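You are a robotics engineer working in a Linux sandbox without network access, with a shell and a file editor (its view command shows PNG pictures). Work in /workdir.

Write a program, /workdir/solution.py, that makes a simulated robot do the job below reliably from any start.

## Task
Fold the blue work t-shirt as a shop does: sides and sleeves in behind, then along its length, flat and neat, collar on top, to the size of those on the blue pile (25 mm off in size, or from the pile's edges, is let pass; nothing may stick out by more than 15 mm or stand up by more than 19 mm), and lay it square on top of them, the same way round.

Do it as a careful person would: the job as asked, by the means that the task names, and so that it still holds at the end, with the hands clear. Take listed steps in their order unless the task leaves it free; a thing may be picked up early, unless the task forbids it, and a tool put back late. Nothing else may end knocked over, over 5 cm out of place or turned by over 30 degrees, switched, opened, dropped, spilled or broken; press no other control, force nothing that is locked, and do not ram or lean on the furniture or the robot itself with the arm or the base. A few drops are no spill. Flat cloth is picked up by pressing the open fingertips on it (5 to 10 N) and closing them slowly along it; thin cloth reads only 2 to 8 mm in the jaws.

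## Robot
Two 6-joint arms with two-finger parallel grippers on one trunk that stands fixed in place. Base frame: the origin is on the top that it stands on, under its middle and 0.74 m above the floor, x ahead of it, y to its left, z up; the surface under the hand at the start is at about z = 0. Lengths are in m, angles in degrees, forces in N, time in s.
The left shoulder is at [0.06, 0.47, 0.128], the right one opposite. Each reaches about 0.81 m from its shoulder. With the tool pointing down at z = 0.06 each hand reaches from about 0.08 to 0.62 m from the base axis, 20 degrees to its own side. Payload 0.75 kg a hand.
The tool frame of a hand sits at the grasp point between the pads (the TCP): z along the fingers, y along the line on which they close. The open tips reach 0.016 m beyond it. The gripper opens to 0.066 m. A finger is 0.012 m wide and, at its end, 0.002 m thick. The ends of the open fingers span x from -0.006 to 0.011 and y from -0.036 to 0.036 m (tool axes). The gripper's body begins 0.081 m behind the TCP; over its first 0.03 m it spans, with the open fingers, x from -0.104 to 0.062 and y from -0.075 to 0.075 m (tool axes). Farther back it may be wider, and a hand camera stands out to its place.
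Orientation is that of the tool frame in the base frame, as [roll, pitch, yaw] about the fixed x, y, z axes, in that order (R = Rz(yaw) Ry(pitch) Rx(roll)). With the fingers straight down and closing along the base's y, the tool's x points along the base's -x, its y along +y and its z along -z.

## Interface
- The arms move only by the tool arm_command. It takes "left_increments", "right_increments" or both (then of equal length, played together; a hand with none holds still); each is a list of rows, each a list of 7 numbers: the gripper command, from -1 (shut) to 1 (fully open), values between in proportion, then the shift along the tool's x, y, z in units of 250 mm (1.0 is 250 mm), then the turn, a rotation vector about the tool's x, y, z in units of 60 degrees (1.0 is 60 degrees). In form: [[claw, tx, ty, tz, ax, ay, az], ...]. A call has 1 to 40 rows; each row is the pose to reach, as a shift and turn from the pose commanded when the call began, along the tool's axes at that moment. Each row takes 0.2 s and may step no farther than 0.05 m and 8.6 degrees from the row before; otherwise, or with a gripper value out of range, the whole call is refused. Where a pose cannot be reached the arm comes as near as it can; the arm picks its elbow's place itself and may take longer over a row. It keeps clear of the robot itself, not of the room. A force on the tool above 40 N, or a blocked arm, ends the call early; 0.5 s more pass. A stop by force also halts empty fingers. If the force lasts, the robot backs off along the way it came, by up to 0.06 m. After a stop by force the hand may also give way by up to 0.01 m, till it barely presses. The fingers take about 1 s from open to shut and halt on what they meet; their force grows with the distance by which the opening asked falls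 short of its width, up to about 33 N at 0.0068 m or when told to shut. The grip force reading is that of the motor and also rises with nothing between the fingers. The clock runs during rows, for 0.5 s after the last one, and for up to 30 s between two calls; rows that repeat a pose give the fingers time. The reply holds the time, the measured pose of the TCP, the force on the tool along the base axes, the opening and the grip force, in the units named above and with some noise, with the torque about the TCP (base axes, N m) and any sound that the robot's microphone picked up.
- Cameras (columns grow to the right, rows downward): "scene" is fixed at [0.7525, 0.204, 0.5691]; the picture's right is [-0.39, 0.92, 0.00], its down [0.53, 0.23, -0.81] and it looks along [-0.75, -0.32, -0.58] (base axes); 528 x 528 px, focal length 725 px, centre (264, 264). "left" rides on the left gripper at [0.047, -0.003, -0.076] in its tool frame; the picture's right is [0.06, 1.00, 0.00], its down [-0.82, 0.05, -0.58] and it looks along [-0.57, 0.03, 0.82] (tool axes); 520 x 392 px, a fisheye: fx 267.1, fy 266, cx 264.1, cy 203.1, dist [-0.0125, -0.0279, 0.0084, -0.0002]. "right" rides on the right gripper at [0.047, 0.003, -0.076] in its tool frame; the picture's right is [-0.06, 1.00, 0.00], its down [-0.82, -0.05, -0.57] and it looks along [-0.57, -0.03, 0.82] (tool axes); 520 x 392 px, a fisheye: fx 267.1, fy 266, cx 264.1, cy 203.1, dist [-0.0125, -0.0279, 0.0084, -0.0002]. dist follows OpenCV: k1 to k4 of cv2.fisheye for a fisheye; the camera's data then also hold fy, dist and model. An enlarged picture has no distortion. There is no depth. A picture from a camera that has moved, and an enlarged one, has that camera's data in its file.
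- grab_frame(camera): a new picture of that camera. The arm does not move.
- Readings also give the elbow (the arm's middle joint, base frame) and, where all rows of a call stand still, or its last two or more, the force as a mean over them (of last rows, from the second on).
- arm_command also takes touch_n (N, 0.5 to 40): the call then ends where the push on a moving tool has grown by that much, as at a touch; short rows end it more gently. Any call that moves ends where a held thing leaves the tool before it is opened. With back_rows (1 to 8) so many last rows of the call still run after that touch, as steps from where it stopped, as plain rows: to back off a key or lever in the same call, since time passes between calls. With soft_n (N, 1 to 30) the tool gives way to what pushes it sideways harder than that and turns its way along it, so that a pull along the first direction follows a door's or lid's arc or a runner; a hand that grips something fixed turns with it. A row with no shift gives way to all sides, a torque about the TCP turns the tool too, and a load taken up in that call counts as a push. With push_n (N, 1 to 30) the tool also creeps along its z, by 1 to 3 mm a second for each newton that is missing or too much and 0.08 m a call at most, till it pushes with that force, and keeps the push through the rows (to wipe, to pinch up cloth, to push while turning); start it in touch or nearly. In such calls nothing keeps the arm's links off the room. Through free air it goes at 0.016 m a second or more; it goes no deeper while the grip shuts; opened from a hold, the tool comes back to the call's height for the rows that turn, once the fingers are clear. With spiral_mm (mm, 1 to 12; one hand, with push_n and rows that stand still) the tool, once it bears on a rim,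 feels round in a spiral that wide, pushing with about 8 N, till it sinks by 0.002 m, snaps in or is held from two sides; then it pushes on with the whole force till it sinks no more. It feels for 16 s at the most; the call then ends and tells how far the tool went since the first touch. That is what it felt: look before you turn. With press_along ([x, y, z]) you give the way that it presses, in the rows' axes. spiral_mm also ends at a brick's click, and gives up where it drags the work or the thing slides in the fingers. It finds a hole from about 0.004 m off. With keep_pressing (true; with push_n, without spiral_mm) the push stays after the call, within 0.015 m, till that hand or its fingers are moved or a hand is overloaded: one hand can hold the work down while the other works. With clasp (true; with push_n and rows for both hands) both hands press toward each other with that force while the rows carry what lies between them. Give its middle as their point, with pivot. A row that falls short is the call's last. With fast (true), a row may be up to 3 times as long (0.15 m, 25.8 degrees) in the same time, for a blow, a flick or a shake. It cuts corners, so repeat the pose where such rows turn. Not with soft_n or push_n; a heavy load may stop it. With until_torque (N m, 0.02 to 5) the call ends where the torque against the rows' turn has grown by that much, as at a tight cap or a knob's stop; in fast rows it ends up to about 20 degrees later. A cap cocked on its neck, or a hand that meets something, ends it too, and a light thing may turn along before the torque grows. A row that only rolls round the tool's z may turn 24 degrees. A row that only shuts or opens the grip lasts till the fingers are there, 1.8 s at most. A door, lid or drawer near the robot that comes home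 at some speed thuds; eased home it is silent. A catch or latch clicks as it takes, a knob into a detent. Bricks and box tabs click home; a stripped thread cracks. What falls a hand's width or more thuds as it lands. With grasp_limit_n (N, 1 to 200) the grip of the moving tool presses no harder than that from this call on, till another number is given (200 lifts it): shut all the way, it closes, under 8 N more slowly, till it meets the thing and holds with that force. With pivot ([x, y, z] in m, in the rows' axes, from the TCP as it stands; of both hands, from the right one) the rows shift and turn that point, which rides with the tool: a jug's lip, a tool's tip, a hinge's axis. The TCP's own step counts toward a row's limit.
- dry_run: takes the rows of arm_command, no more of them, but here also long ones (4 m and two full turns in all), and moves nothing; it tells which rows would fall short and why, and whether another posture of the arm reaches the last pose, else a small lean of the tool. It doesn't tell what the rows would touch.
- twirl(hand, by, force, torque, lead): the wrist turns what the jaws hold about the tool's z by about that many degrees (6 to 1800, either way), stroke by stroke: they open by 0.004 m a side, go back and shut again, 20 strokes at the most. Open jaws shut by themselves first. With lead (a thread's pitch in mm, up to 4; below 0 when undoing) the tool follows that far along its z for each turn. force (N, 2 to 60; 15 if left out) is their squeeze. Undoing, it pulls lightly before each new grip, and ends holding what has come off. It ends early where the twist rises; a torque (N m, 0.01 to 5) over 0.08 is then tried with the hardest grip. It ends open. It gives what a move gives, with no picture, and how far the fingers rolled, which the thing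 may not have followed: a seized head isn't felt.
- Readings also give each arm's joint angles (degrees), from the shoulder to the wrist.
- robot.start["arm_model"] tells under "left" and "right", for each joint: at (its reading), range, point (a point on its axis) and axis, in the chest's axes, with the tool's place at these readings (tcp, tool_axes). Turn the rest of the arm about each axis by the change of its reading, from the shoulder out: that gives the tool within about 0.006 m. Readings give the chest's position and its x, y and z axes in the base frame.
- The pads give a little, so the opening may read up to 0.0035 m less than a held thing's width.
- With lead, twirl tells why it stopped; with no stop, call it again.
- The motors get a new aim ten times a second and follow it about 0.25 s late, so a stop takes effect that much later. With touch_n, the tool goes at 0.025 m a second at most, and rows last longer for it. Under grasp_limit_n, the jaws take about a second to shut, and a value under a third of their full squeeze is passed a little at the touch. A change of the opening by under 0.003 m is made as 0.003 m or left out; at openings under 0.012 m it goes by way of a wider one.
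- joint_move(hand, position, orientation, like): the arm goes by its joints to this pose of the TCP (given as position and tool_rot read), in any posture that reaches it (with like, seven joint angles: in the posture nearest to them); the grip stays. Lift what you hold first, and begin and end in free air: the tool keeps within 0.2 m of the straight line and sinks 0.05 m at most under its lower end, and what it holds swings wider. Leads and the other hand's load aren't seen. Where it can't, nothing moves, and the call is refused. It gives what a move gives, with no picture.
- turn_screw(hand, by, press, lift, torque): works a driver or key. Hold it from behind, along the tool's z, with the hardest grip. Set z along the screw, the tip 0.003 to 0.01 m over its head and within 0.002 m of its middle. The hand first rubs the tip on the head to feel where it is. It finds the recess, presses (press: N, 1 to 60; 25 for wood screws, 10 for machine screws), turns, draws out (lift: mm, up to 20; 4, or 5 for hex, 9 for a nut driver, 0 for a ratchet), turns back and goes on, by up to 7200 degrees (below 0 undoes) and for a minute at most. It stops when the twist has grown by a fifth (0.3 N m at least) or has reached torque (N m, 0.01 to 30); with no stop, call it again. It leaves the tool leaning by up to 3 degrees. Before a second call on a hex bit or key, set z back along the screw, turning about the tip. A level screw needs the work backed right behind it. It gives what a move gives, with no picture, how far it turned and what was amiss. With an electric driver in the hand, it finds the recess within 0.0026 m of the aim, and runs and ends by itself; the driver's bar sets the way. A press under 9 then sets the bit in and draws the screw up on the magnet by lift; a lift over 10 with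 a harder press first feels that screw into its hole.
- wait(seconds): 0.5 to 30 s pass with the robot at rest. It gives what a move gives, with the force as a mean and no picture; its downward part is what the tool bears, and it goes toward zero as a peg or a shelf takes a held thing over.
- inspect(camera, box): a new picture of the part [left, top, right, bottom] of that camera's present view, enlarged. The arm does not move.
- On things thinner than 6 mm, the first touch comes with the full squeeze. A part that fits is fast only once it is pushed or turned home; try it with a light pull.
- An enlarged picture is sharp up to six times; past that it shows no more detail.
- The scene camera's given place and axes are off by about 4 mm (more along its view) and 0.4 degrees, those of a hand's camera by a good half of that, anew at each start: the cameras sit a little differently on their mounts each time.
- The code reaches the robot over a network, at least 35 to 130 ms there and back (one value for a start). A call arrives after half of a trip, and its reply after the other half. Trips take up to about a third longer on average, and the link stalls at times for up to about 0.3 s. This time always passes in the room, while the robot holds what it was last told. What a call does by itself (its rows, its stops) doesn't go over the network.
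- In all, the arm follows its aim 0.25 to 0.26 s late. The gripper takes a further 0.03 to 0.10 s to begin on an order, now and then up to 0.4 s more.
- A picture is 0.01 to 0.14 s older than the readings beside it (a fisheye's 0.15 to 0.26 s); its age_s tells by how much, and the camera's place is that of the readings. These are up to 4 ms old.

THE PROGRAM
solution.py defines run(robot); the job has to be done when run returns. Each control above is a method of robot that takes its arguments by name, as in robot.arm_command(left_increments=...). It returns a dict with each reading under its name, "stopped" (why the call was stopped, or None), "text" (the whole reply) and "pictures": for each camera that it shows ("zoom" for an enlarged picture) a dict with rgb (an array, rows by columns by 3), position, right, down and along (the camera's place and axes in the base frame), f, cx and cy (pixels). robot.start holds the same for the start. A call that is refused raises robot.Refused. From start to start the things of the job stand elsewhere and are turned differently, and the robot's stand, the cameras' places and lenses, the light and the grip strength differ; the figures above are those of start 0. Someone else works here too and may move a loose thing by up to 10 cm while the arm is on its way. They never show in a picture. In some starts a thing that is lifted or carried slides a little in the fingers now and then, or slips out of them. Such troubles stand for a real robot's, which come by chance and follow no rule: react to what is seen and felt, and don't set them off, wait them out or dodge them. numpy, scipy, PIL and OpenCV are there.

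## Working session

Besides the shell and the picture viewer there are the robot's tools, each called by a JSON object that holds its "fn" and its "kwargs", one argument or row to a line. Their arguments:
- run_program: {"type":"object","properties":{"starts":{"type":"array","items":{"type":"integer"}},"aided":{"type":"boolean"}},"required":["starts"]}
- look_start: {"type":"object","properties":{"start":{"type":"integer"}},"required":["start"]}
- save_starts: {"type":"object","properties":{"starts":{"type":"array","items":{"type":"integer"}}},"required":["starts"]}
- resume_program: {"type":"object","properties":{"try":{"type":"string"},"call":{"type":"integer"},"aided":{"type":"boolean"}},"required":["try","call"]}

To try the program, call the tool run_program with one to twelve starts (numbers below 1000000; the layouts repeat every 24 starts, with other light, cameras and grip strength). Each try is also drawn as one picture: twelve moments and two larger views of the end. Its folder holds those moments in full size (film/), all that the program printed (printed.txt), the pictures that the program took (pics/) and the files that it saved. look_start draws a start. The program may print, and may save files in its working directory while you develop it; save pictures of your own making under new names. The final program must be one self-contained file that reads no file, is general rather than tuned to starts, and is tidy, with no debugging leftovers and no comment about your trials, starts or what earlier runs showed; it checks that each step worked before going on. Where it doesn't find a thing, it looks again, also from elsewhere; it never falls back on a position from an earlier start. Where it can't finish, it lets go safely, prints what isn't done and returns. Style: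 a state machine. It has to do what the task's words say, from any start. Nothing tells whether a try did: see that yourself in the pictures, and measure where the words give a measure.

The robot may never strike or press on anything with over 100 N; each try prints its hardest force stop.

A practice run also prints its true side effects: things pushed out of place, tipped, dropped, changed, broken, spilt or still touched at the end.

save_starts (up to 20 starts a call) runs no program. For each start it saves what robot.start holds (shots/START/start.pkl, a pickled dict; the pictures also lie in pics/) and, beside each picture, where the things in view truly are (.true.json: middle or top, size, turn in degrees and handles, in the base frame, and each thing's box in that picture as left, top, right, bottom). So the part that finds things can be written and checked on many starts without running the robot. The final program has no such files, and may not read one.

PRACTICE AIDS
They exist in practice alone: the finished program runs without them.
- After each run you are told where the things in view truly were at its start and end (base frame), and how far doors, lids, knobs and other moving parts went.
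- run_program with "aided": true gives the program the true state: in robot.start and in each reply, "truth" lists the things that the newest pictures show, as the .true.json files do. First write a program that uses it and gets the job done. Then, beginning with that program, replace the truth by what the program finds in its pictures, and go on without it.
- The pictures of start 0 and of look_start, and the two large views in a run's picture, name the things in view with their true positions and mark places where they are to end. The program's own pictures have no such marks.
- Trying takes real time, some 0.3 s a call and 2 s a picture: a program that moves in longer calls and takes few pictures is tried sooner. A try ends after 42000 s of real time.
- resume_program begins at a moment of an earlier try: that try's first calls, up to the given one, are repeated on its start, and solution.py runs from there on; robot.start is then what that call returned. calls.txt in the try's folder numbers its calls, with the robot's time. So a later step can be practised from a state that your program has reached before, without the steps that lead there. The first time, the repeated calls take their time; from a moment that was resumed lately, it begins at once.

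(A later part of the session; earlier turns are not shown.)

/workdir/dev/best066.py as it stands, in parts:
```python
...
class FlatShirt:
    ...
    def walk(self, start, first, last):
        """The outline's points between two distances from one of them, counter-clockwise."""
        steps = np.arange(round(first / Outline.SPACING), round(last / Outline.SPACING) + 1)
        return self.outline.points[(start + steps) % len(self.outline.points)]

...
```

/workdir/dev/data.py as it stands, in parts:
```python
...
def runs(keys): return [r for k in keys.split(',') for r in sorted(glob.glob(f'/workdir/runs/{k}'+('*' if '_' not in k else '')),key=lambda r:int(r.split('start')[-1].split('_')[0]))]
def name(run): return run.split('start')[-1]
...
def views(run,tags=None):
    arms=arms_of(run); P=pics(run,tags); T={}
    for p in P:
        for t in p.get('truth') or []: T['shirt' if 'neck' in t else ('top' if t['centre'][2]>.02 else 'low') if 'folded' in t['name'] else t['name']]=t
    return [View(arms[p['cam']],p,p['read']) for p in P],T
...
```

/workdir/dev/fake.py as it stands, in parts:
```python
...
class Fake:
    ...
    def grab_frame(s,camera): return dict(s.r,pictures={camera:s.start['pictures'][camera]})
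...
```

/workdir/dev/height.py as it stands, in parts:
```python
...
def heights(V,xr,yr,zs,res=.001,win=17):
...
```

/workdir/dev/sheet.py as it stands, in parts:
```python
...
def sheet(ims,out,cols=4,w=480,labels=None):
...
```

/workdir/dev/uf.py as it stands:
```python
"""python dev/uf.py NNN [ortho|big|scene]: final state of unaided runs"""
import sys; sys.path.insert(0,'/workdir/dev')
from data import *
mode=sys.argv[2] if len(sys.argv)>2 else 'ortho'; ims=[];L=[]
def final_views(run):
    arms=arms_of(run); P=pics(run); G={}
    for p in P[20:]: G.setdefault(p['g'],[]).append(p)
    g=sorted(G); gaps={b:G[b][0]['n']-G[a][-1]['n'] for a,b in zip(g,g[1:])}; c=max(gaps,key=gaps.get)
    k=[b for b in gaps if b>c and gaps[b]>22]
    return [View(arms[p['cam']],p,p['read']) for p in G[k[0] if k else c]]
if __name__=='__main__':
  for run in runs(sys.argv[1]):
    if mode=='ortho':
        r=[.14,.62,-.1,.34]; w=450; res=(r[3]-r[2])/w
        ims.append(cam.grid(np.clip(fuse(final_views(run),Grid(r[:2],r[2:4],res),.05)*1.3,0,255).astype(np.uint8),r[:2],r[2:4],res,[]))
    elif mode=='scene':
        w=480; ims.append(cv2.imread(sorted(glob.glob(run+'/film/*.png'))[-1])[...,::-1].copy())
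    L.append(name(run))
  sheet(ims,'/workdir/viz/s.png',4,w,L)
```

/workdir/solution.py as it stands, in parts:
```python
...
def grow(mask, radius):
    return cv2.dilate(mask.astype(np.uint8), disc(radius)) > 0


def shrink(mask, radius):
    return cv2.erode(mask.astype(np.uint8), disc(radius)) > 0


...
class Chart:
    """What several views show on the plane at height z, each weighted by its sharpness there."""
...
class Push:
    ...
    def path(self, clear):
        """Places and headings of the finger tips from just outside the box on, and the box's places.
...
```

View /workdir/viz/s.png

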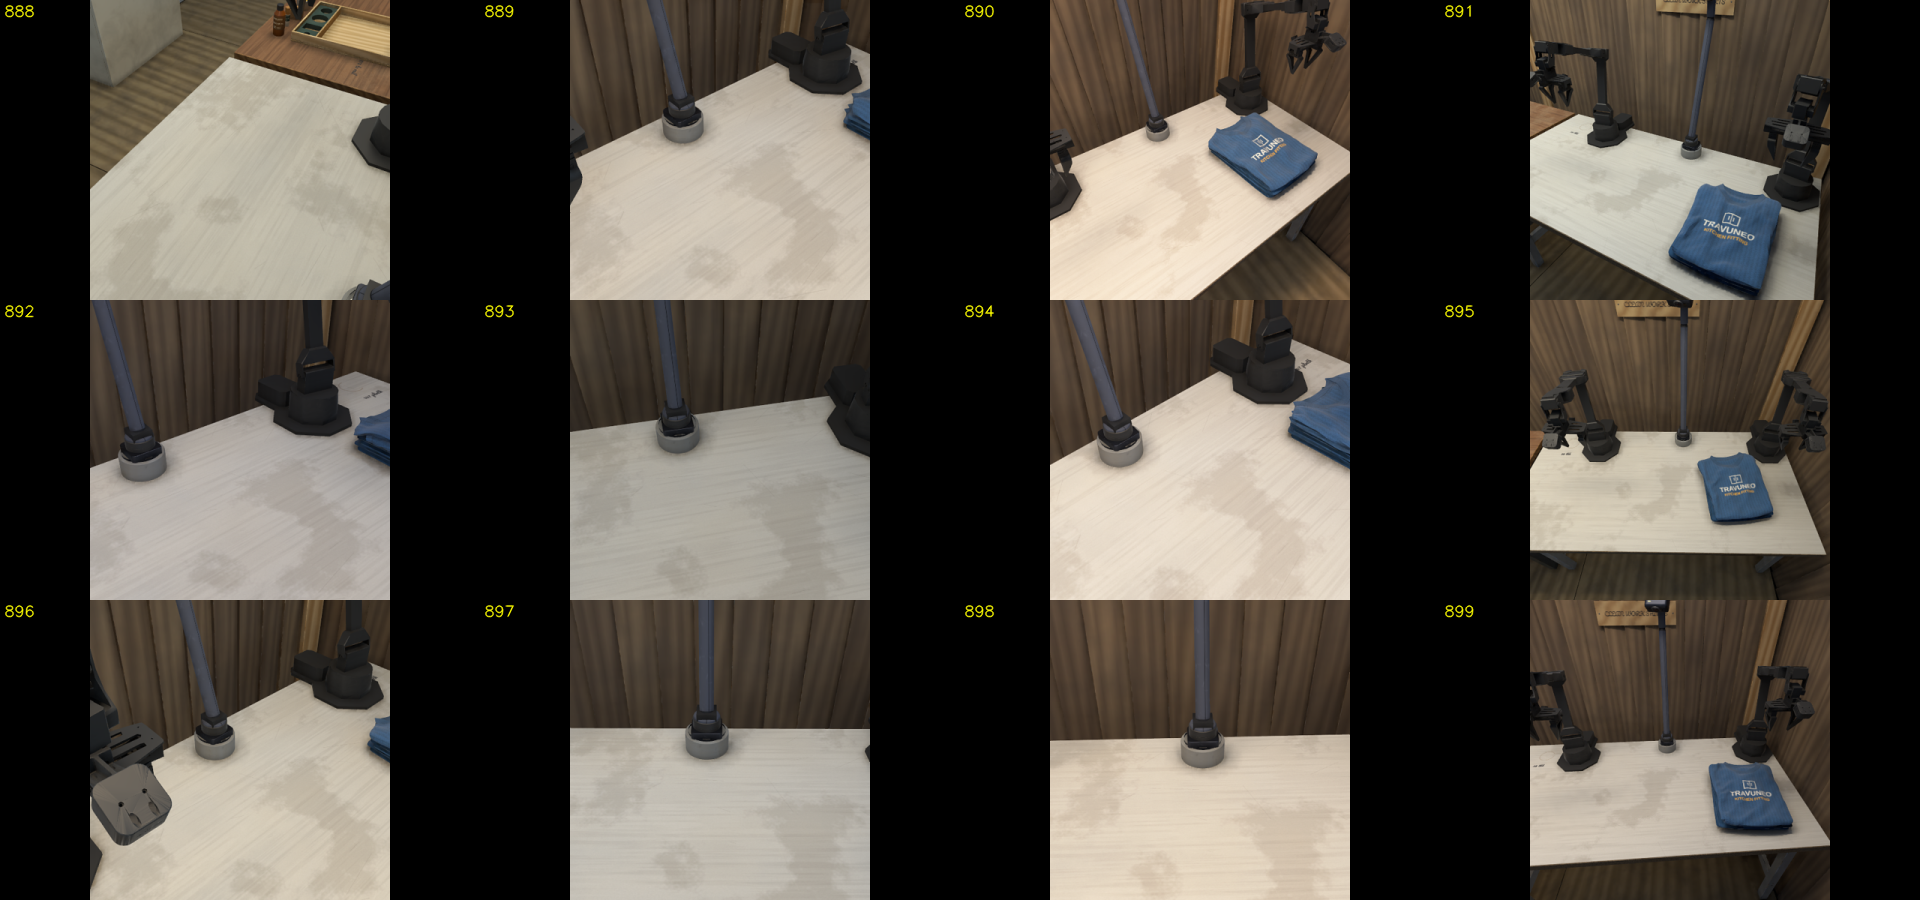

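{"fn": "run_program", "kwargs": {
  "starts": [900,901,902,903,904,905,906,907,908,909,910,911]
}}

```text
start 900: the program ran to its end; ended at 329 s after 192 calls; force stops 0; side effects: none; picture: runs/067_start900/film.png
truly, at the start (base frame, m): blue work t-shirt middle [0.326, 0.031, 0.021], its own corners (two of the hem, then the upper outer ends) [[0.489, 0.267, 0.012], [0.465, 0.104, 0.002], [0.309, -0.157, 0.008], [0.324, 0.105, 0.035]], the middle of its top edge [0.344, -0.169, 0.002], 23% lying open
truly, at the end (base frame, m): blue work t-shirt middle [0.394, 0.535, 0.05], its own corners (two of the hem, then the upper outer ends) [[0.254, 0.459, 0.045], [0.242, 0.583, 0.044], [0.296, 0.577, 0.051], [0.299, 0.504, 0.054]], the middle of its top edge [0.216, 0.531, 0.041], 29% lying open; folded blue work t-shirt middle [0.378, 0.534, 0.029], turned 91.0 degrees; folded blue work t-shirt middle [0.363, 0.533, 0.009], turned 90.0 degrees
The shirt measures 372 x 300 mm; its edges lie up to 11 mm and its print 7 mm from the pile's.
Done.

start 901: the program ran to its end; ended at 351 s after 211 calls; force stops 0; side effects: none; picture: runs/067_start901/film.png
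truly, at the start (base frame, m): blue work t-shirt middle [0.313, -0.267, 0.021], its own corners (two of the hem, then the upper outer ends) [[0.459, -0.021, 0.012], [0.446, -0.184, 0.002], [0.309, -0.456, 0.008], [0.306, -0.193, 0.035]], the middle of its top edge [0.345, -0.465, 0.002], 23% lying open; folded blue work t-shirt middle [0.363, 0.326, 0.029], turned 80.0 degrees; folded blue work t-shirt middle [0.348, 0.324, 0.009], turned 77.0 degrees
truly, at the end (base frame, m): blue work t-shirt middle [0.388, 0.332, 0.05], its own corners (two of the hem, then the upper outer ends) [[0.244, 0.237, 0.044], [0.245, 0.366, 0.046], [0.293, 0.349, 0.046], [0.297, 0.328, 0.054]], the middle of its top edge [0.21, 0.334, 0.041], 29% lying open; folded blue work t-shirt middle [0.377, 0.334, 0.029], turned 92.0 degrees; folded blue work t-shirt middle [0.358, 0.332, 0.009], turned 92.0 degrees
The shirt measures 367 x 293 mm; its edges lie up to 9 mm and its print 8 mm from the pile's.
Done.

start 902: the program ran to its end; ended at 360 s after 228 calls; force stops 0; side effects: none; picture: runs/067_start902/film.png
truly, at the start (base frame, m): blue work t-shirt middle [0.347, -0.236, 0.021], its own corners (two of the hem, then the upper outer ends) [[0.593, -0.089, 0.012], [0.504, -0.227, 0.002], [0.254, -0.4, 0.008], [0.376, -0.168, 0.035]], the middle of its top edge [0.282, -0.426, 0.002], 23% lying open; folded blue work t-shirt middle [0.319, 0.23, 0.029], turned 85.0 degrees; folded blue work t-shirt middle [0.302, 0.233, 0.009], turned 82.0 degrees
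truly, at the end (base frame, m): blue work t-shirt middle [0.35, 0.235, 0.05], its own corners (two of the hem, then the upper outer ends) [[0.195, 0.126, 0.044], [0.181, 0.267, 0.046], [0.266, 0.251, 0.045], [0.286, 0.194, 0.044]], the middle of its top edge [0.182, 0.215, 0.041], 28% lying open; folded blue work t-shirt middle [0.332, 0.242, 0.029], turned 94.0 degrees; folded blue work t-shirt middle [0.318, 0.241, 0.009], turned 93.0 degrees
The shirt measures 367 x 294 mm; its edges lie up to 9 mm and its print 6 mm from the pile's.
Done.

start 903: the program ran to its end; ended at 313 s after 170 calls; force stops 0; side effects: none; picture: runs/067_start903/film.png
truly, at the start (base frame, m): blue work t-shirt middle [0.314, -0.015, 0.021], its own corners (two of the hem, then the upper outer ends) [[0.516, 0.188, 0.012], [0.464, 0.032, 0.002], [0.264, -0.197, 0.008], [0.325, 0.058, 0.035]], the middle of its top edge [0.297, -0.215, 0.002], 23% lying open; folded blue work t-shirt middle [0.364, 0.386, 0.029], turned 90.0 degrees; folded blue work t-shirt middle [0.347, 0.382, 0.009], turned 88.0 degrees
truly, at the end (base frame, m): blue work t-shirt middle [0.397, 0.406, 0.05], its own corners (two of the hem, then the upper outer ends) [[0.255, 0.353, 0.047], [0.243, 0.446, 0.046], [0.339, 0.382, 0.053], [0.313, 0.429, 0.059]], the middle of its top edge [0.224, 0.444, 0.041], 28% lying open; folded blue work t-shirt middle [0.395, 0.397, 0.029], turned 89.0 degrees; folded blue work t-shirt middle [0.377, 0.397, 0.009], turned 89.0 degrees
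The shirt measures 366 x 285 mm; its edges lie up to 5 mm and its print 20 mm from the pile's.
Done.

start 904: the program ran to its end; ended at 357 s after 215 calls; force stops 0; side effects: none; picture: runs/067_start904/film.png
truly, at the start (base frame, m): blue work t-shirt middle [0.35, -0.02, 0.021], its own corners (two of the hem, then the upper outer ends) [[0.584, 0.145, 0.012], [0.505, 0.001, 0.002], [0.269, -0.191, 0.008], [0.373, 0.051, 0.035]], the middle of its top edge [0.298, -0.214, 0.002], 23% lying open; folded blue work t-shirt middle [0.363, 0.501, 0.029], turned 100.0 degrees; folded blue work t-shirt middle [0.349, 0.486, 0.009], turned 97.0 degrees
truly, at the end (base frame, m): blue work t-shirt middle [0.381, 0.516, 0.05], its own corners (two of the hem, then the upper outer ends) [[0.24, 0.441, 0.041], [0.236, 0.54, 0.049], [0.291, 0.496, 0.046], [0.297, 0.523, 0.059]], the middle of its top edge [0.206, 0.486, 0.041], 28% lying open; folded blue work t-shirt middle [0.368, 0.51, 0.029], turned 98.0 degrees; folded blue work t-shirt middle [0.354, 0.5, 0.009], turned 97.0 degrees
The shirt measures 369 x 306 mm; its edges lie up to 13 mm and its print 8 mm from the pile's.
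Done.

start 905: the program ran to its end; ended at 336 s after 186 calls; force stops 0; side effects: none; picture: runs/067_start905/film.png
truly, at the start (base frame, m): blue work t-shirt middle [0.348, -0.252, 0.021], its own corners (two of the hem, then the upper outer ends) [[0.606, -0.127, 0.012], [0.505, -0.256, 0.002], [0.241, -0.407, 0.008], [0.383, -0.186, 0.035]], the middle of its top edge [0.266, -0.435, 0.002], 23% lying open; folded blue work t-shirt middle [0.363, 0.292, 0.029], turned 85.0 degrees; folded blue work t-shirt middle [0.346, 0.295, 0.009], turned 83.0 degrees
truly, at the end (base frame, m): blue work t-shirt middle [0.383, 0.298, 0.05], its own corners (two of the hem, then the upper outer ends) [[0.251, 0.197, 0.046], [0.23, 0.312, 0.045], [0.286, 0.311, 0.048], [0.291, 0.266, 0.053]], the middle of its top edge [0.212, 0.295, 0.041], 28% lying open; folded blue work t-shirt middle [0.37, 0.293, 0.029], turned 96.0 degrees; folded blue work t-shirt middle [0.353, 0.288, 0.009], turned 95.0 degrees
The shirt measures 370 x 299 mm; its edges lie up to 12 mm and its print 14 mm from the pile's.
Done.

start 906: the program ran to its end; ended at 317 s after 183 calls; force stops 0; side effects: none; picture: runs/067_start906/film.png
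truly, at the start (base frame, m): blue work t-shirt middle [0.297, -0.106, 0.021], its own corners (two of the hem, then the upper outer ends) [[0.39, 0.165, 0.012], [0.411, 0.002, 0.002], [0.331, -0.292, 0.008], [0.275, -0.035, 0.035]], the middle of its top edge [0.368, -0.294, 0.002], 23% lying open; folded blue work t-shirt middle [0.386, 0.4, 0.029], turned 87.0 degrees; folded blue work t-shirt middle [0.37, 0.401, 0.009], turned 84.0 degrees
truly, at the end (base frame, m): blue work t-shirt middle [0.401, 0.414, 0.051], its own corners (two of the hem, then the upper outer ends) [[0.252, 0.368, 0.045], [0.268, 0.449, 0.047], [0.311, 0.408, 0.047], [0.326, 0.439, 0.064]], the middle of its top edge [0.224, 0.422, 0.041], 27% lying open; folded blue work t-shirt middle [0.393, 0.412, 0.029], turned 87.0 degrees; folded blue work t-shirt middle [0.375, 0.417, 0.009], turned 86.0 degrees
The shirt measures 376 x 274 mm; its edges lie up to 10 mm and its print 14 mm from the pile's.
Done.

start 907: the program ran to its end; ended at 335 s after 191 calls; force stops 0; side effects: none; picture: runs/067_start907/film.png
truly, at the start (base frame, m): blue work t-shirt middle [0.373, -0.006, 0.021], its own corners (two of the hem, then the upper outer ends) [[0.606, 0.161, 0.012], [0.529, 0.016, 0.002], [0.294, -0.178, 0.008], [0.396, 0.064, 0.035]], the middle of its top edge [0.324, -0.201, 0.002], 23% lying open; folded blue work t-shirt middle [0.362, 0.41, 0.029], turned 79.0 degrees; folded blue work t-shirt middle [0.346, 0.408, 0.009], turned 77.0 degrees
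truly, at the end (base frame, m): blue work t-shirt middle [0.392, 0.418, 0.051], its own corners (two of the hem, then the upper outer ends) [[0.257, 0.337, 0.041], [0.243, 0.461, 0.044], [0.285, 0.439, 0.05], [0.316, 0.406, 0.049]], the middle of its top edge [0.214, 0.402, 0.041], 29% lying open; folded blue work t-shirt middle [0.38, 0.413, 0.029], turned 96.0 degrees; folded blue work t-shirt middle [0.362, 0.407, 0.009], turned 94.0 degrees
The shirt measures 372 x 298 mm; its edges lie up to 12 mm and its print 9 mm from the pile's.
Done.

start 908: the program ran to its end; ended at 352 s after 208 calls; force stops 0; side effects: none; picture: runs/067_start908/film.png
truly, at the start (base frame, m): blue work t-shirt middle [0.25, -0.03, 0.021], its own corners (two of the hem, then the upper outer ends) [[0.435, 0.189, 0.012], [0.396, 0.03, 0.002], [0.215, -0.215, 0.008], [0.255, 0.044, 0.035]], the middle of its top edge [0.25, -0.231, 0.002], 23% lying open; folded blue work t-shirt middle [0.36, 0.464, 0.029], turned 89.0 degrees; folded blue work t-shirt middle [0.343, 0.463, 0.009], turned 86.0 degrees
truly, at the end (base frame, m): blue work t-shirt middle [0.386, 0.48, 0.051], its own corners (two of the hem, then the upper outer ends) [[0.251, 0.433, 0.043], [0.243, 0.513, 0.046], [0.295, 0.487, 0.053], [0.292, 0.444, 0.059]], the middle of its top edge [0.207, 0.455, 0.041], 29% lying open; folded blue work t-shirt middle [0.369, 0.475, 0.029], turned 97.0 degrees; folded blue work t-shirt middle [0.353, 0.465, 0.009], turned 96.0 degrees
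The shirt measures 374 x 294 mm; its edges lie up to 6 mm and its print 9 mm from the pile's.
Done.

start 909: the program ran to its end; ended at 315 s after 188 calls; force stops 0; side effects: none; picture: runs/067_start909/film.png
truly, at the start (base frame, m): blue work t-shirt middle [0.374, 0.018, 0.021], its own corners (two of the hem, then the upper outer ends) [[0.578, 0.22, 0.012], [0.524, 0.065, 0.002], [0.323, -0.164, 0.008], [0.386, 0.091, 0.035]], the middle of its top edge [0.356, -0.182, 0.002], 23% lying open
truly, at the end (base frame, m): blue work t-shirt middle [0.395, 0.554, 0.05], its own corners (two of the hem, then the upper outer ends) [[0.266, 0.471, 0.044], [0.271, 0.574, 0.048], [0.289, 0.573, 0.052], [0.282, 0.526, 0.055]], the middle of its top edge [0.208, 0.569, 0.041], 30% lying open; folded blue work t-shirt middle [0.389, 0.558, 0.029], turned 88.0 degrees; folded blue work t-shirt middle [0.374, 0.561, 0.009], turned 87.0 degrees
The shirt measures 380 x 302 mm; its edges lie up to 8 mm and its print 20 mm from the pile's.
Done.

start 910: the program ran to its end; ended at 306 s after 184 calls; force stops 0; side effects: none; picture: runs/067_start910/film.png
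truly, at the start (base frame, m): blue work t-shirt middle [0.408, -0.001, 0.021], its own corners (two of the hem, then the upper outer ends) [[0.596, 0.216, 0.012], [0.554, 0.057, 0.002], [0.372, -0.186, 0.008], [0.414, 0.073, 0.035]], the middle of its top edge [0.406, -0.202, 0.002], 23% lying open; folded blue work t-shirt middle [0.356, 0.535, 0.029], turned 90.0 degrees; worktop oil bottle middle [0.545, -0.825, 0.052], turned 90.0 degrees; folded blue work t-shirt middle [0.339, 0.531, 0.009], turned 87.0 degrees
truly, at the end (base frame, m): blue work t-shirt middle [0.37, 0.543, 0.05], its own corners (two of the hem, then the upper outer ends) [[0.242, 0.452, 0.047], [0.234, 0.557, 0.046], [0.274, 0.565, 0.053], [0.267, 0.519, 0.046]], the middle of its top edge [0.187, 0.541, 0.041], 29% lying open; folded blue work t-shirt middle [0.361, 0.54, 0.029], turned 95.0 degrees; folded blue work t-shirt middle [0.345, 0.534, 0.009], turned 94.0 degrees
The shirt measures 379 x 296 mm; its edges lie up to 4 mm and its print 15 mm from the pile's.
Done.

start 911: the program ran to its end; ended at 360 s after 215 calls; force stops 0; side effects: none; picture: runs/067_start911/film.png
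truly, at the start (base frame, m): blue work t-shirt middle [0.361, -0.145, 0.021], its own corners (two of the hem, then the upper outer ends) [[0.605, 0.006, 0.012], [0.517, -0.133, 0.002], [0.27, -0.31, 0.008], [0.389, -0.076, 0.035]], the middle of its top edge [0.298, -0.335, 0.002], 23% lying open; folded blue work t-shirt middle [0.329, 0.21, 0.029], turned 81.0 degrees; folded blue work t-shirt middle [0.313, 0.21, 0.009], turned 79.0 degrees
truly, at the end (base frame, m): blue work t-shirt middle [0.359, 0.229, 0.051], its own corners (two of the hem, then the upper outer ends) [[0.225, 0.121, 0.041], [0.2, 0.268, 0.049], [0.266, 0.246, 0.049], [0.278, 0.208, 0.047]], the middle of its top edge [0.186, 0.203, 0.041], 28% lying open; folded blue work t-shirt middle [0.345, 0.224, 0.029], turned 99.0 degrees; folded blue work t-shirt middle [0.331, 0.216, 0.009], turned 97.0 degrees
The shirt measures 367 x 298 mm; its edges lie up to 9 mm and its print 2 mm from the pile's.
Done.
```

```bash
cd /workdir && python dev/un.py 067 2>&1 | tail -1; python dev/uf.py 067 | tail -1
```

```text
911 {7: 'check', 6: 'turn', 5: 'up', 13: 'end'}
```

View /workdir/viz/s.png

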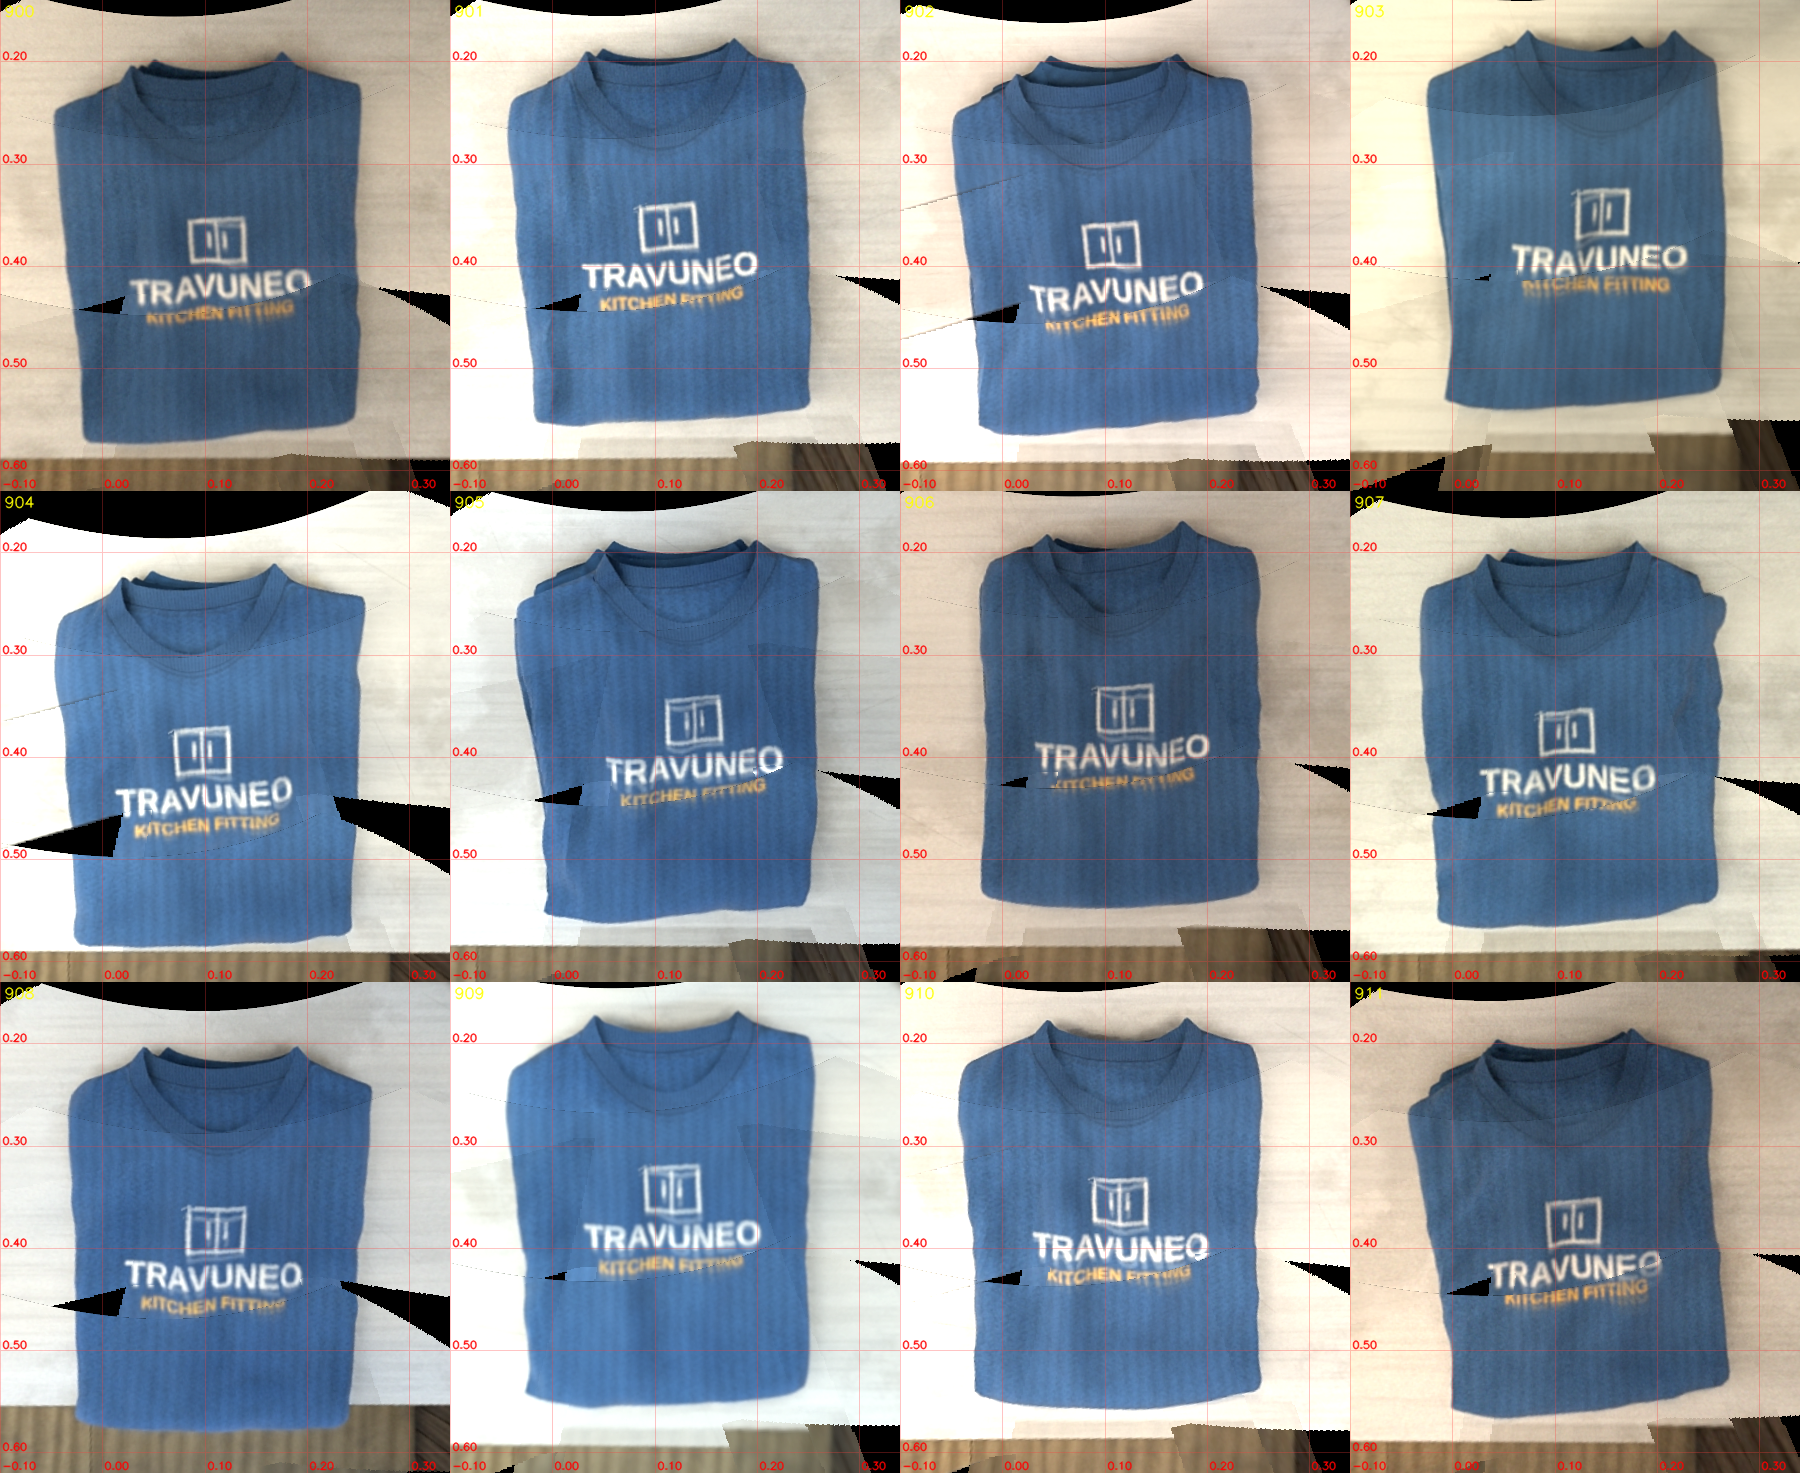

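```bash
cd /workdir && cmp solution.py dev/best066.py && echo same
cat > dev/hz.py <<'EOF'
import sys,re; sys.path.insert(0,'/workdir/dev')
keys=sys.argv[1]; sys.argv=sys.argv[:2]
from data import *
from height import heights
from uf import final_views
from multiprocessing import Pool
def one(run):
    cv2.setNumThreads(1)
    true=None
    if os.path.exists(run+'/log.txt'):
        V=views(run,'checkfold')[0][-3:]
        true=float(re.findall(r'REL final.*top ([\d.]+)',open(run+'/log.txt').read())[-1])
    else: V=final_views(run)[:3]
    G,Z,C=heights(V,(.17,.59),(-.08,.31),np.arange(.035,.095,.002),win=33)
    M=shrink(shrink(grow(Chart(V,.05,G).share>.5,15),15),10)
    ok=M&(C>.2)
    Zm=cv2.medianBlur((Z*1000).astype(np.uint8),15)/1000
    im=cv2.applyColorMap(np.clip((Zm-.039)/.05*255,0,255).astype(np.uint8),cv2.COLORMAP_TURBO)[...,::-1].copy(); im[~ok]//=5
    return name(run),true,np.percentile(Zm[ok],[50,95,99.5]),ok.sum()/M.sum(),im
with Pool(6) as p: R=p.map(one,runs(keys))
for r in R: print(*r[:3],round(r[3],2))
sheet([r[4] for r in R],'/workdir/viz/s.png',9,210,[f'{r[0]} {r[1] or ""}' for r in R])
EOF
timeout 560 python dev/hz.py 065,066,067 | grep -v "{"
```

```text
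same
876 0.071 [0.059 0.081 0.091] 0.77
877 0.072 [0.053 0.063 0.077] 0.74
878 0.071 [0.055 0.069 0.093] 0.78
879 0.071 [0.057 0.069 0.085] 0.77
880 0.073 [0.061 0.073 0.093] 0.78
881 0.079 [0.057 0.069 0.077] 0.82
882 0.072 [0.055 0.067 0.093] 0.77
883 0.073 [0.059 0.079 0.093] 0.79
884 0.071 [0.057 0.075 0.093] 0.77
885 0.069 [0.057 0.065 0.087] 0.78
886 0.072 [0.063 0.091 0.093] 0.79
887 0.072 [0.057 0.069 0.091] 0.79
888 None [0.061 0.081 0.093] 0.77
889 None [0.059 0.067 0.087] 0.81
890 None [0.059 0.073 0.087] 0.77
891 None [0.055 0.063 0.087] 0.82
892 None [0.059 0.069 0.091] 0.78
893 None [0.057 0.065 0.073] 0.8
894 None [0.055 0.063 0.089] 0.78
895 None [0.055 0.063 0.087] 0.78
896 None [0.057 0.073 0.093] 0.78
897 None [0.067 0.093 0.093] 0.71
898 None [0.055 0.065 0.093] 0.76
899 None [0.059 0.075 0.093] 0.8
900 None [0.059 0.075 0.093] 0.78
901 None [0.055 0.073 0.093] 0.76
902 None [0.057 0.069 0.089] 0.8
903 None [0.059 0.075 0.093] 0.83
904 None [0.059 0.067 0.085] 0.78
905 None [0.059 0.069 0.085] 0.77
906 None [0.063 0.085 0.093] 0.78
907 None [0.061 0.087 0.093] 0.66
908 None [0.059 0.071 0.093] 0.79
909 None [0.061 0.069 0.081] 0.75
910 None [0.063 0.077 0.093] 0.76
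911 None [0.057 0.073 0.093] 0.78
```

View /workdir/viz/s.png

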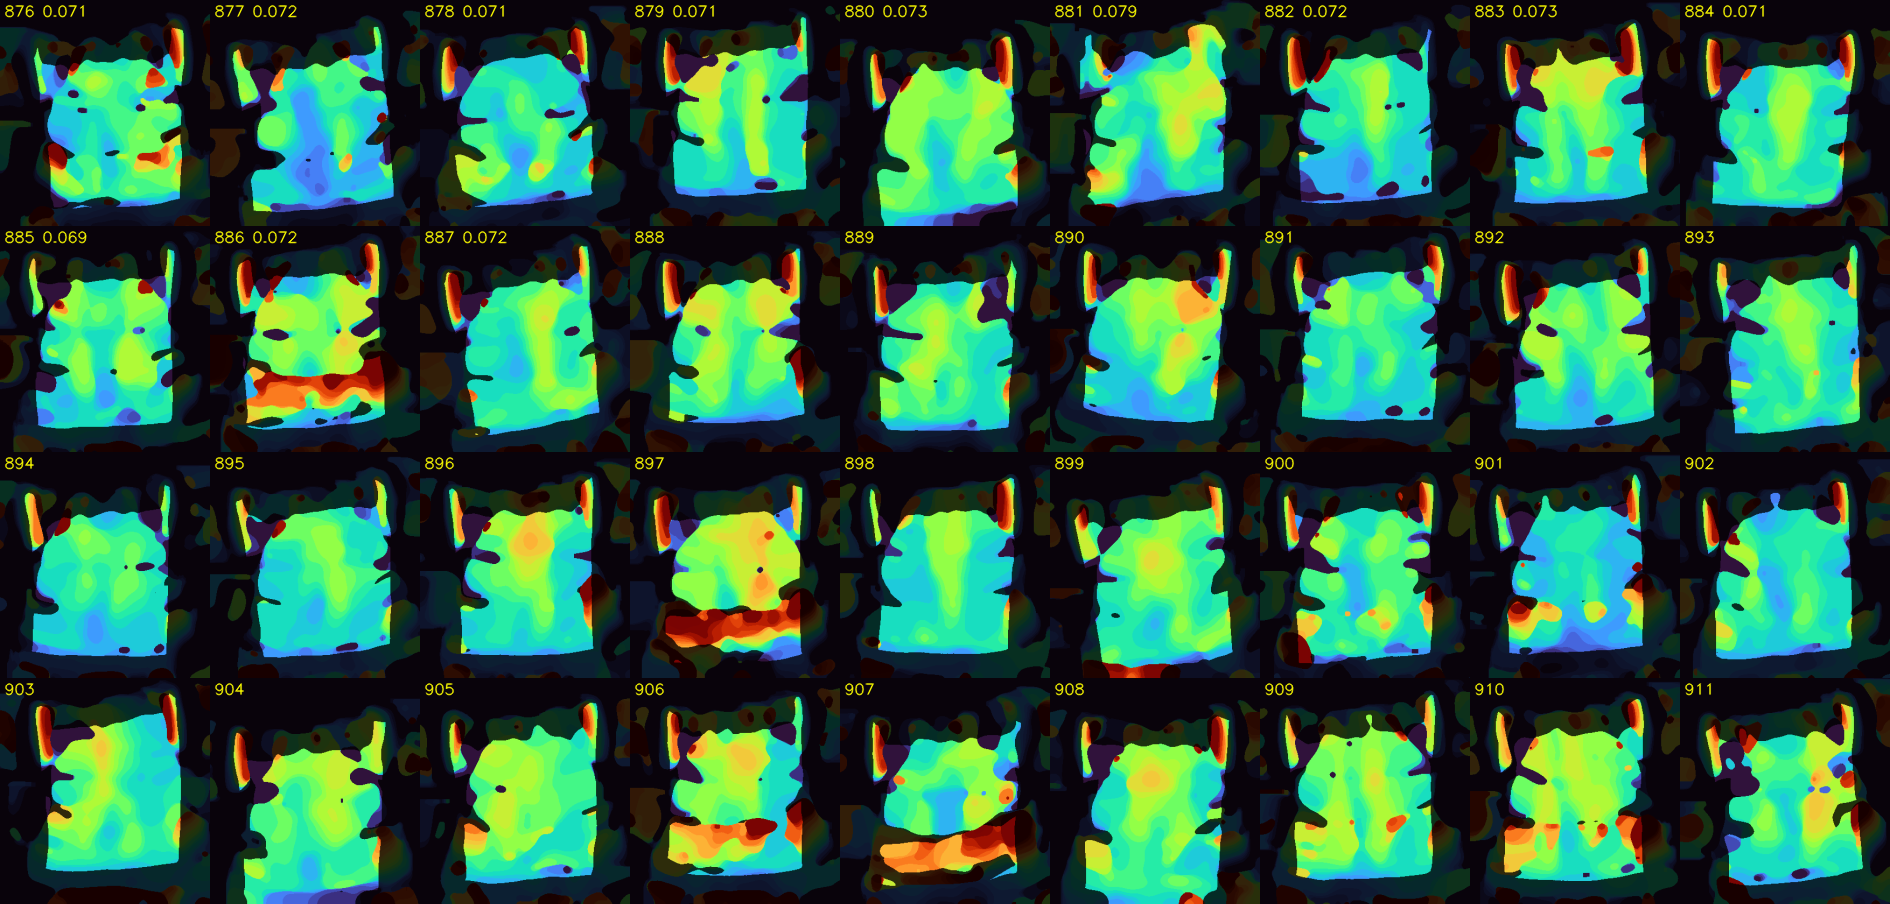

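```bash
cd /workdir && cat > solution.py <<'EOF'
def run(robot):
    seen = list(robot.start.get("truth") or [])
    for camera in ("left", "right"):
        seen += robot.grab_frame(camera=camera).get("truth") or []
    for line in sorted({str({k: v for k, v in thing.items() if "box" not in k and k != "camera"}) for thing in seen if "shirt" in thing["name"]}):
        print(line)
EOF
for s in 903 906 907 908; do echo $s; tail -4 runs/067_start$s/calls.txt | cut -c1-110; done; echo 897; tail -4 runs/066_start897/calls.txt | cut -c1-110; echo 896; tail -4 runs/066_start896/calls.txt | cut -c1-110
```

```text
903
167 308.7 s grab_frame
168 310.8 s arm_command
169 311.0 s grab_frame
170 313.0 s arm_command
906
180 313.6 s grab_frame
181 315.1 s arm_command
182 315.1 s grab_frame
183 317.0 s arm_command
907
188 332.0 s grab_frame
189 333.3 s arm_command
190 333.4 s grab_frame
191 335.4 s arm_command
908
205 348.8 s grab_frame
206 350.1 s arm_command
207 350.2 s grab_frame
208 352.1 s arm_command
897
205 350.9 s grab_frame
206 352.1 s arm_command
207 352.2 s grab_frame
208 354.1 s arm_command
896
181 318.8 s grab_frame
182 320.9 s arm_command
183 321.0 s grab_frame
184 322.5 s arm_command
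```

{"fn": "resume_program", "kwargs": {
  "try": "067_start906",
  "call": 182,
  "aided": true
}}

```text
start 906: the program ran to its end; ended at 315 s after 2 calls; force stops 0; side effects: none; picture: runs/068_start906/film.png
truly, at the start (base frame, m): blue work t-shirt middle [0.297, -0.106, 0.021], its own corners (two of the hem, then the upper outer ends) [[0.39, 0.165, 0.012], [0.411, 0.002, 0.002], [0.331, -0.292, 0.008], [0.275, -0.035, 0.035]], the middle of its top edge [0.368, -0.294, 0.002], 23% lying open; folded blue work t-shirt middle [0.386, 0.4, 0.029], turned 87.0 degrees; folded blue work t-shirt middle [0.37, 0.401, 0.009], turned 84.0 degrees
truly, at the end (base frame, m): blue work t-shirt middle [0.401, 0.414, 0.051], its own corners (two of the hem, then the upper outer ends) [[0.252, 0.368, 0.045], [0.268, 0.449, 0.047], [0.311, 0.408, 0.047], [0.326, 0.439, 0.064]], the middle of its top edge [0.224, 0.422, 0.041], 27% lying open; folded blue work t-shirt middle [0.393, 0.412, 0.029], turned 87.0 degrees; folded blue work t-shirt middle [0.375, 0.417, 0.009], turned 86.0 degrees
{'name': 'blue work t-shirt', 'centre': [0.401, 0.414, 0.051], 'corners': [[0.565, 0.531, 0.048], [0.241, 0.565, 0.04], [0.223, 0.303, 0.05], [0.546, 0.27, 0.055]], 'top_z': 0.075, 'own_corners': [[0.252, 0.368, 0.045], [0.268, 0.449, 0.047], [0.311, 0.408, 0.047], [0.326, 0.439, 0.064]], 'lies_open': 0.27, 'neck': [0.224, 0.422, 0.041]}
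{'name': 'folded blue work t-shirt', 'centre': [0.375, 0.417, 0.009], 'size': [0.286, 0.372, 0.02], 'yaw': 86.0, 'tilt': 0, 'foot_top_z': [-0.004, 0.022]}
{'name': 'folded blue work t-shirt', 'centre': [0.393, 0.412, 0.029], 'size': [0.286, 0.372, 0.02], 'yaw': 87.0, 'tilt': 0, 'foot_top_z': [0.02, 0.039]}
```

{"fn": "resume_program", "kwargs": {
  "try": "067_start907",
  "call": 190,
  "aided": true
}}

```text
start 907: the program ran to its end; ended at 334 s after 2 calls; force stops 0; side effects: none; picture: runs/069_start907/film.png
truly, at the start (base frame, m): blue work t-shirt middle [0.373, -0.006, 0.021], its own corners (two of the hem, then the upper outer ends) [[0.606, 0.161, 0.012], [0.529, 0.016, 0.002], [0.294, -0.178, 0.008], [0.396, 0.064, 0.035]], the middle of its top edge [0.324, -0.201, 0.002], 23% lying open; folded blue work t-shirt middle [0.362, 0.41, 0.029], turned 79.0 degrees; folded blue work t-shirt middle [0.346, 0.408, 0.009], turned 77.0 degrees
truly, at the end (base frame, m): blue work t-shirt middle [0.392, 0.418, 0.051], its own corners (two of the hem, then the upper outer ends) [[0.257, 0.337, 0.041], [0.243, 0.461, 0.044], [0.285, 0.439, 0.05], [0.316, 0.406, 0.049]], the middle of its top edge [0.214, 0.402, 0.041], 29% lying open; folded blue work t-shirt middle [0.38, 0.413, 0.029], turned 96.0 degrees; folded blue work t-shirt middle [0.362, 0.407, 0.009], turned 94.0 degrees
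{'name': 'blue work t-shirt', 'centre': [0.392, 0.418, 0.051], 'corners': [[0.562, 0.294, 0.056], [0.535, 0.557, 0.055], [0.242, 0.561, 0.047], [0.248, 0.261, 0.044]], 'top_z': 0.072, 'own_corners': [[0.257, 0.337, 0.041], [0.243, 0.461, 0.044], [0.285, 0.439, 0.05], [0.316, 0.406, 0.049]], 'lies_open': 0.29, 'neck': [0.214, 0.402, 0.041]}
{'name': 'folded blue work t-shirt', 'centre': [0.362, 0.407, 0.009], 'size': [0.286, 0.372, 0.02], 'yaw': 94.0, 'tilt': 0, 'foot_top_z': [-0.004, 0.022]}
{'name': 'folded blue work t-shirt', 'centre': [0.38, 0.413, 0.029], 'size': [0.286, 0.372, 0.02], 'yaw': 96.0, 'tilt': 0, 'foot_top_z': [0.02, 0.039]}
```

{"fn": "resume_program", "kwargs": {
  "try": "066_start897",
  "call": 207,
  "aided": true
}}

```text
start 897: the program ran to its end; ended at 352 s after 2 calls; force stops 0; side effects: none; picture: runs/070_start897/film.png
truly, at the start (base frame, m): blue work t-shirt middle [0.347, 0.067, 0.021], its own corners (two of the hem, then the upper outer ends) [[0.515, 0.299, 0.012], [0.488, 0.137, 0.002], [0.326, -0.121, 0.008], [0.347, 0.141, 0.035]], the middle of its top edge [0.361, -0.133, 0.002], 23% lying open; folded blue work t-shirt middle [0.376, 0.541, 0.029], turned 92.0 degrees; folded blue work t-shirt middle [0.36, 0.535, 0.009], turned 90.0 degrees
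truly, at the end (base frame, m): blue work t-shirt middle [0.406, 0.531, 0.051], its own corners (two of the hem, then the upper outer ends) [[0.254, 0.436, 0.045], [0.26, 0.545, 0.043], [0.314, 0.547, 0.055], [0.321, 0.513, 0.061]], the middle of its top edge [0.233, 0.537, 0.041], 28% lying open; folded blue work t-shirt middle [0.387, 0.531, 0.029], turned 90.0 degrees; folded blue work t-shirt middle [0.37, 0.525, 0.009], turned 90.0 degrees
{'name': 'blue work t-shirt', 'centre': [0.406, 0.531, 0.051], 'corners': [[0.566, 0.415, 0.053], [0.551, 0.673, 0.053], [0.24, 0.674, 0.044], [0.258, 0.378, 0.05]], 'top_z': 0.075, 'own_corners': [[0.254, 0.436, 0.045], [0.26, 0.545, 0.043], [0.314, 0.547, 0.055], [0.321, 0.513, 0.061]], 'lies_open': 0.28, 'neck': [0.233, 0.537, 0.041]}
{'name': 'folded blue work t-shirt', 'centre': [0.37, 0.525, 0.009], 'size': [0.286, 0.372, 0.02], 'yaw': 90.0, 'tilt': 0, 'foot_top_z': [-0.004, 0.022]}
{'name': 'folded blue work t-shirt', 'centre': [0.387, 0.531, 0.029], 'size': [0.286, 0.372, 0.02], 'yaw': 90.0, 'tilt': 0, 'foot_top_z': [0.02, 0.039]}
```

{"fn": "resume_program", "kwargs": {
  "try": "067_start908",
  "call": 207,
  "aided": true
}}

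```text
start 908: the program ran to its end; ended at 350 s after 2 calls; force stops 0; side effects: none; picture: runs/071_start908/film.png
truly, at the start (base frame, m): blue work t-shirt middle [0.25, -0.03, 0.021], its own corners (two of the hem, then the upper outer ends) [[0.435, 0.189, 0.012], [0.396, 0.03, 0.002], [0.215, -0.215, 0.008], [0.255, 0.044, 0.035]], the middle of its top edge [0.25, -0.231, 0.002], 23% lying open; folded blue work t-shirt middle [0.36, 0.464, 0.029], turned 89.0 degrees; folded blue work t-shirt middle [0.343, 0.463, 0.009], turned 86.0 degrees
truly, at the end (base frame, m): blue work t-shirt middle [0.386, 0.48, 0.051], its own corners (two of the hem, then the upper outer ends) [[0.251, 0.433, 0.043], [0.243, 0.513, 0.046], [0.295, 0.487, 0.053], [0.292, 0.444, 0.059]], the middle of its top edge [0.207, 0.455, 0.041], 29% lying open; folded blue work t-shirt middle [0.369, 0.475, 0.029], turned 97.0 degrees; folded blue work t-shirt middle [0.353, 0.465, 0.009], turned 96.0 degrees
{'name': 'blue work t-shirt', 'centre': [0.386, 0.48, 0.051], 'corners': [[0.56, 0.365, 0.051], [0.525, 0.625, 0.052], [0.204, 0.604, 0.048], [0.246, 0.314, 0.037]], 'top_z': 0.073, 'own_corners': [[0.251, 0.433, 0.043], [0.243, 0.513, 0.046], [0.295, 0.487, 0.053], [0.292, 0.444, 0.059]], 'lies_open': 0.29, 'neck': [0.207, 0.455, 0.041]}
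{'name': 'folded blue work t-shirt', 'centre': [0.353, 0.465, 0.009], 'size': [0.286, 0.372, 0.02], 'yaw': 96.0, 'tilt': 0, 'foot_top_z': [-0.004, 0.022]}
{'name': 'folded blue work t-shirt', 'centre': [0.369, 0.475, 0.029], 'size': [0.286, 0.372, 0.02], 'yaw': 97.0, 'tilt': 0, 'foot_top_z': [0.02, 0.039]}
```

```bash
cd /workdir && cp dev/best066.py solution.py && cmp solution.py runs/067_start911/solution.py && cmp solution.py runs/066_start888/solution.py && echo "identical to the file run in the last 24 unaided tries"
python - <<'EOF'
import ast,re
s=open('/workdir/solution.py').read(); t=ast.parse(s)
defs={n.name for n in ast.walk(t) if isinstance(n,(ast.FunctionDef,ast.ClassDef))}|{n.id for n in ast.walk(t) if isinstance(n,ast.Name) and n.id.isupper()}
print('unused:',[d for d in defs if len(re.findall(r'\b'+d+r'\b',s))<2])
print('imports:',[ast.unparse(n) for n in ast.walk(t) if isinstance(n,(ast.Import,ast.ImportFrom))])
print('leftovers:',re.findall(r'\bopen\(|pickle|truth|note\(|imwrite|imread|np\.(?:load|save)|TODO',s))
print('longest line:',max(map(len,s.split('\n'))))
EOF
grep -n "print(" solution.py | grep -v measure_print | cut -c1-130; python -c "import solution; print(solution.run)"
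```

```text
identical to the file run in the last 24 unaided tries
unused: []
imports: ['import cv2', 'import numpy as np', 'from scipy.ndimage import gaussian_filter1d, maximum_filter1d', 'from scipy.optimize import least_squares', 'from scipy.spatial.transform import Rotation']
leftovers: []
longest line: 120
1153:            print("Stopped:", failure)
1156:        print("Not done: " + "; ".join(self.undone) if self.undone else "Done.")
1399:        print(f"The shirt measures {packet.size[0] * 1000:.0f} x {packet.size[1] * 1000:.0f} mm; its edges lie up to "
<function run at 0x7f7e376798a0>
```

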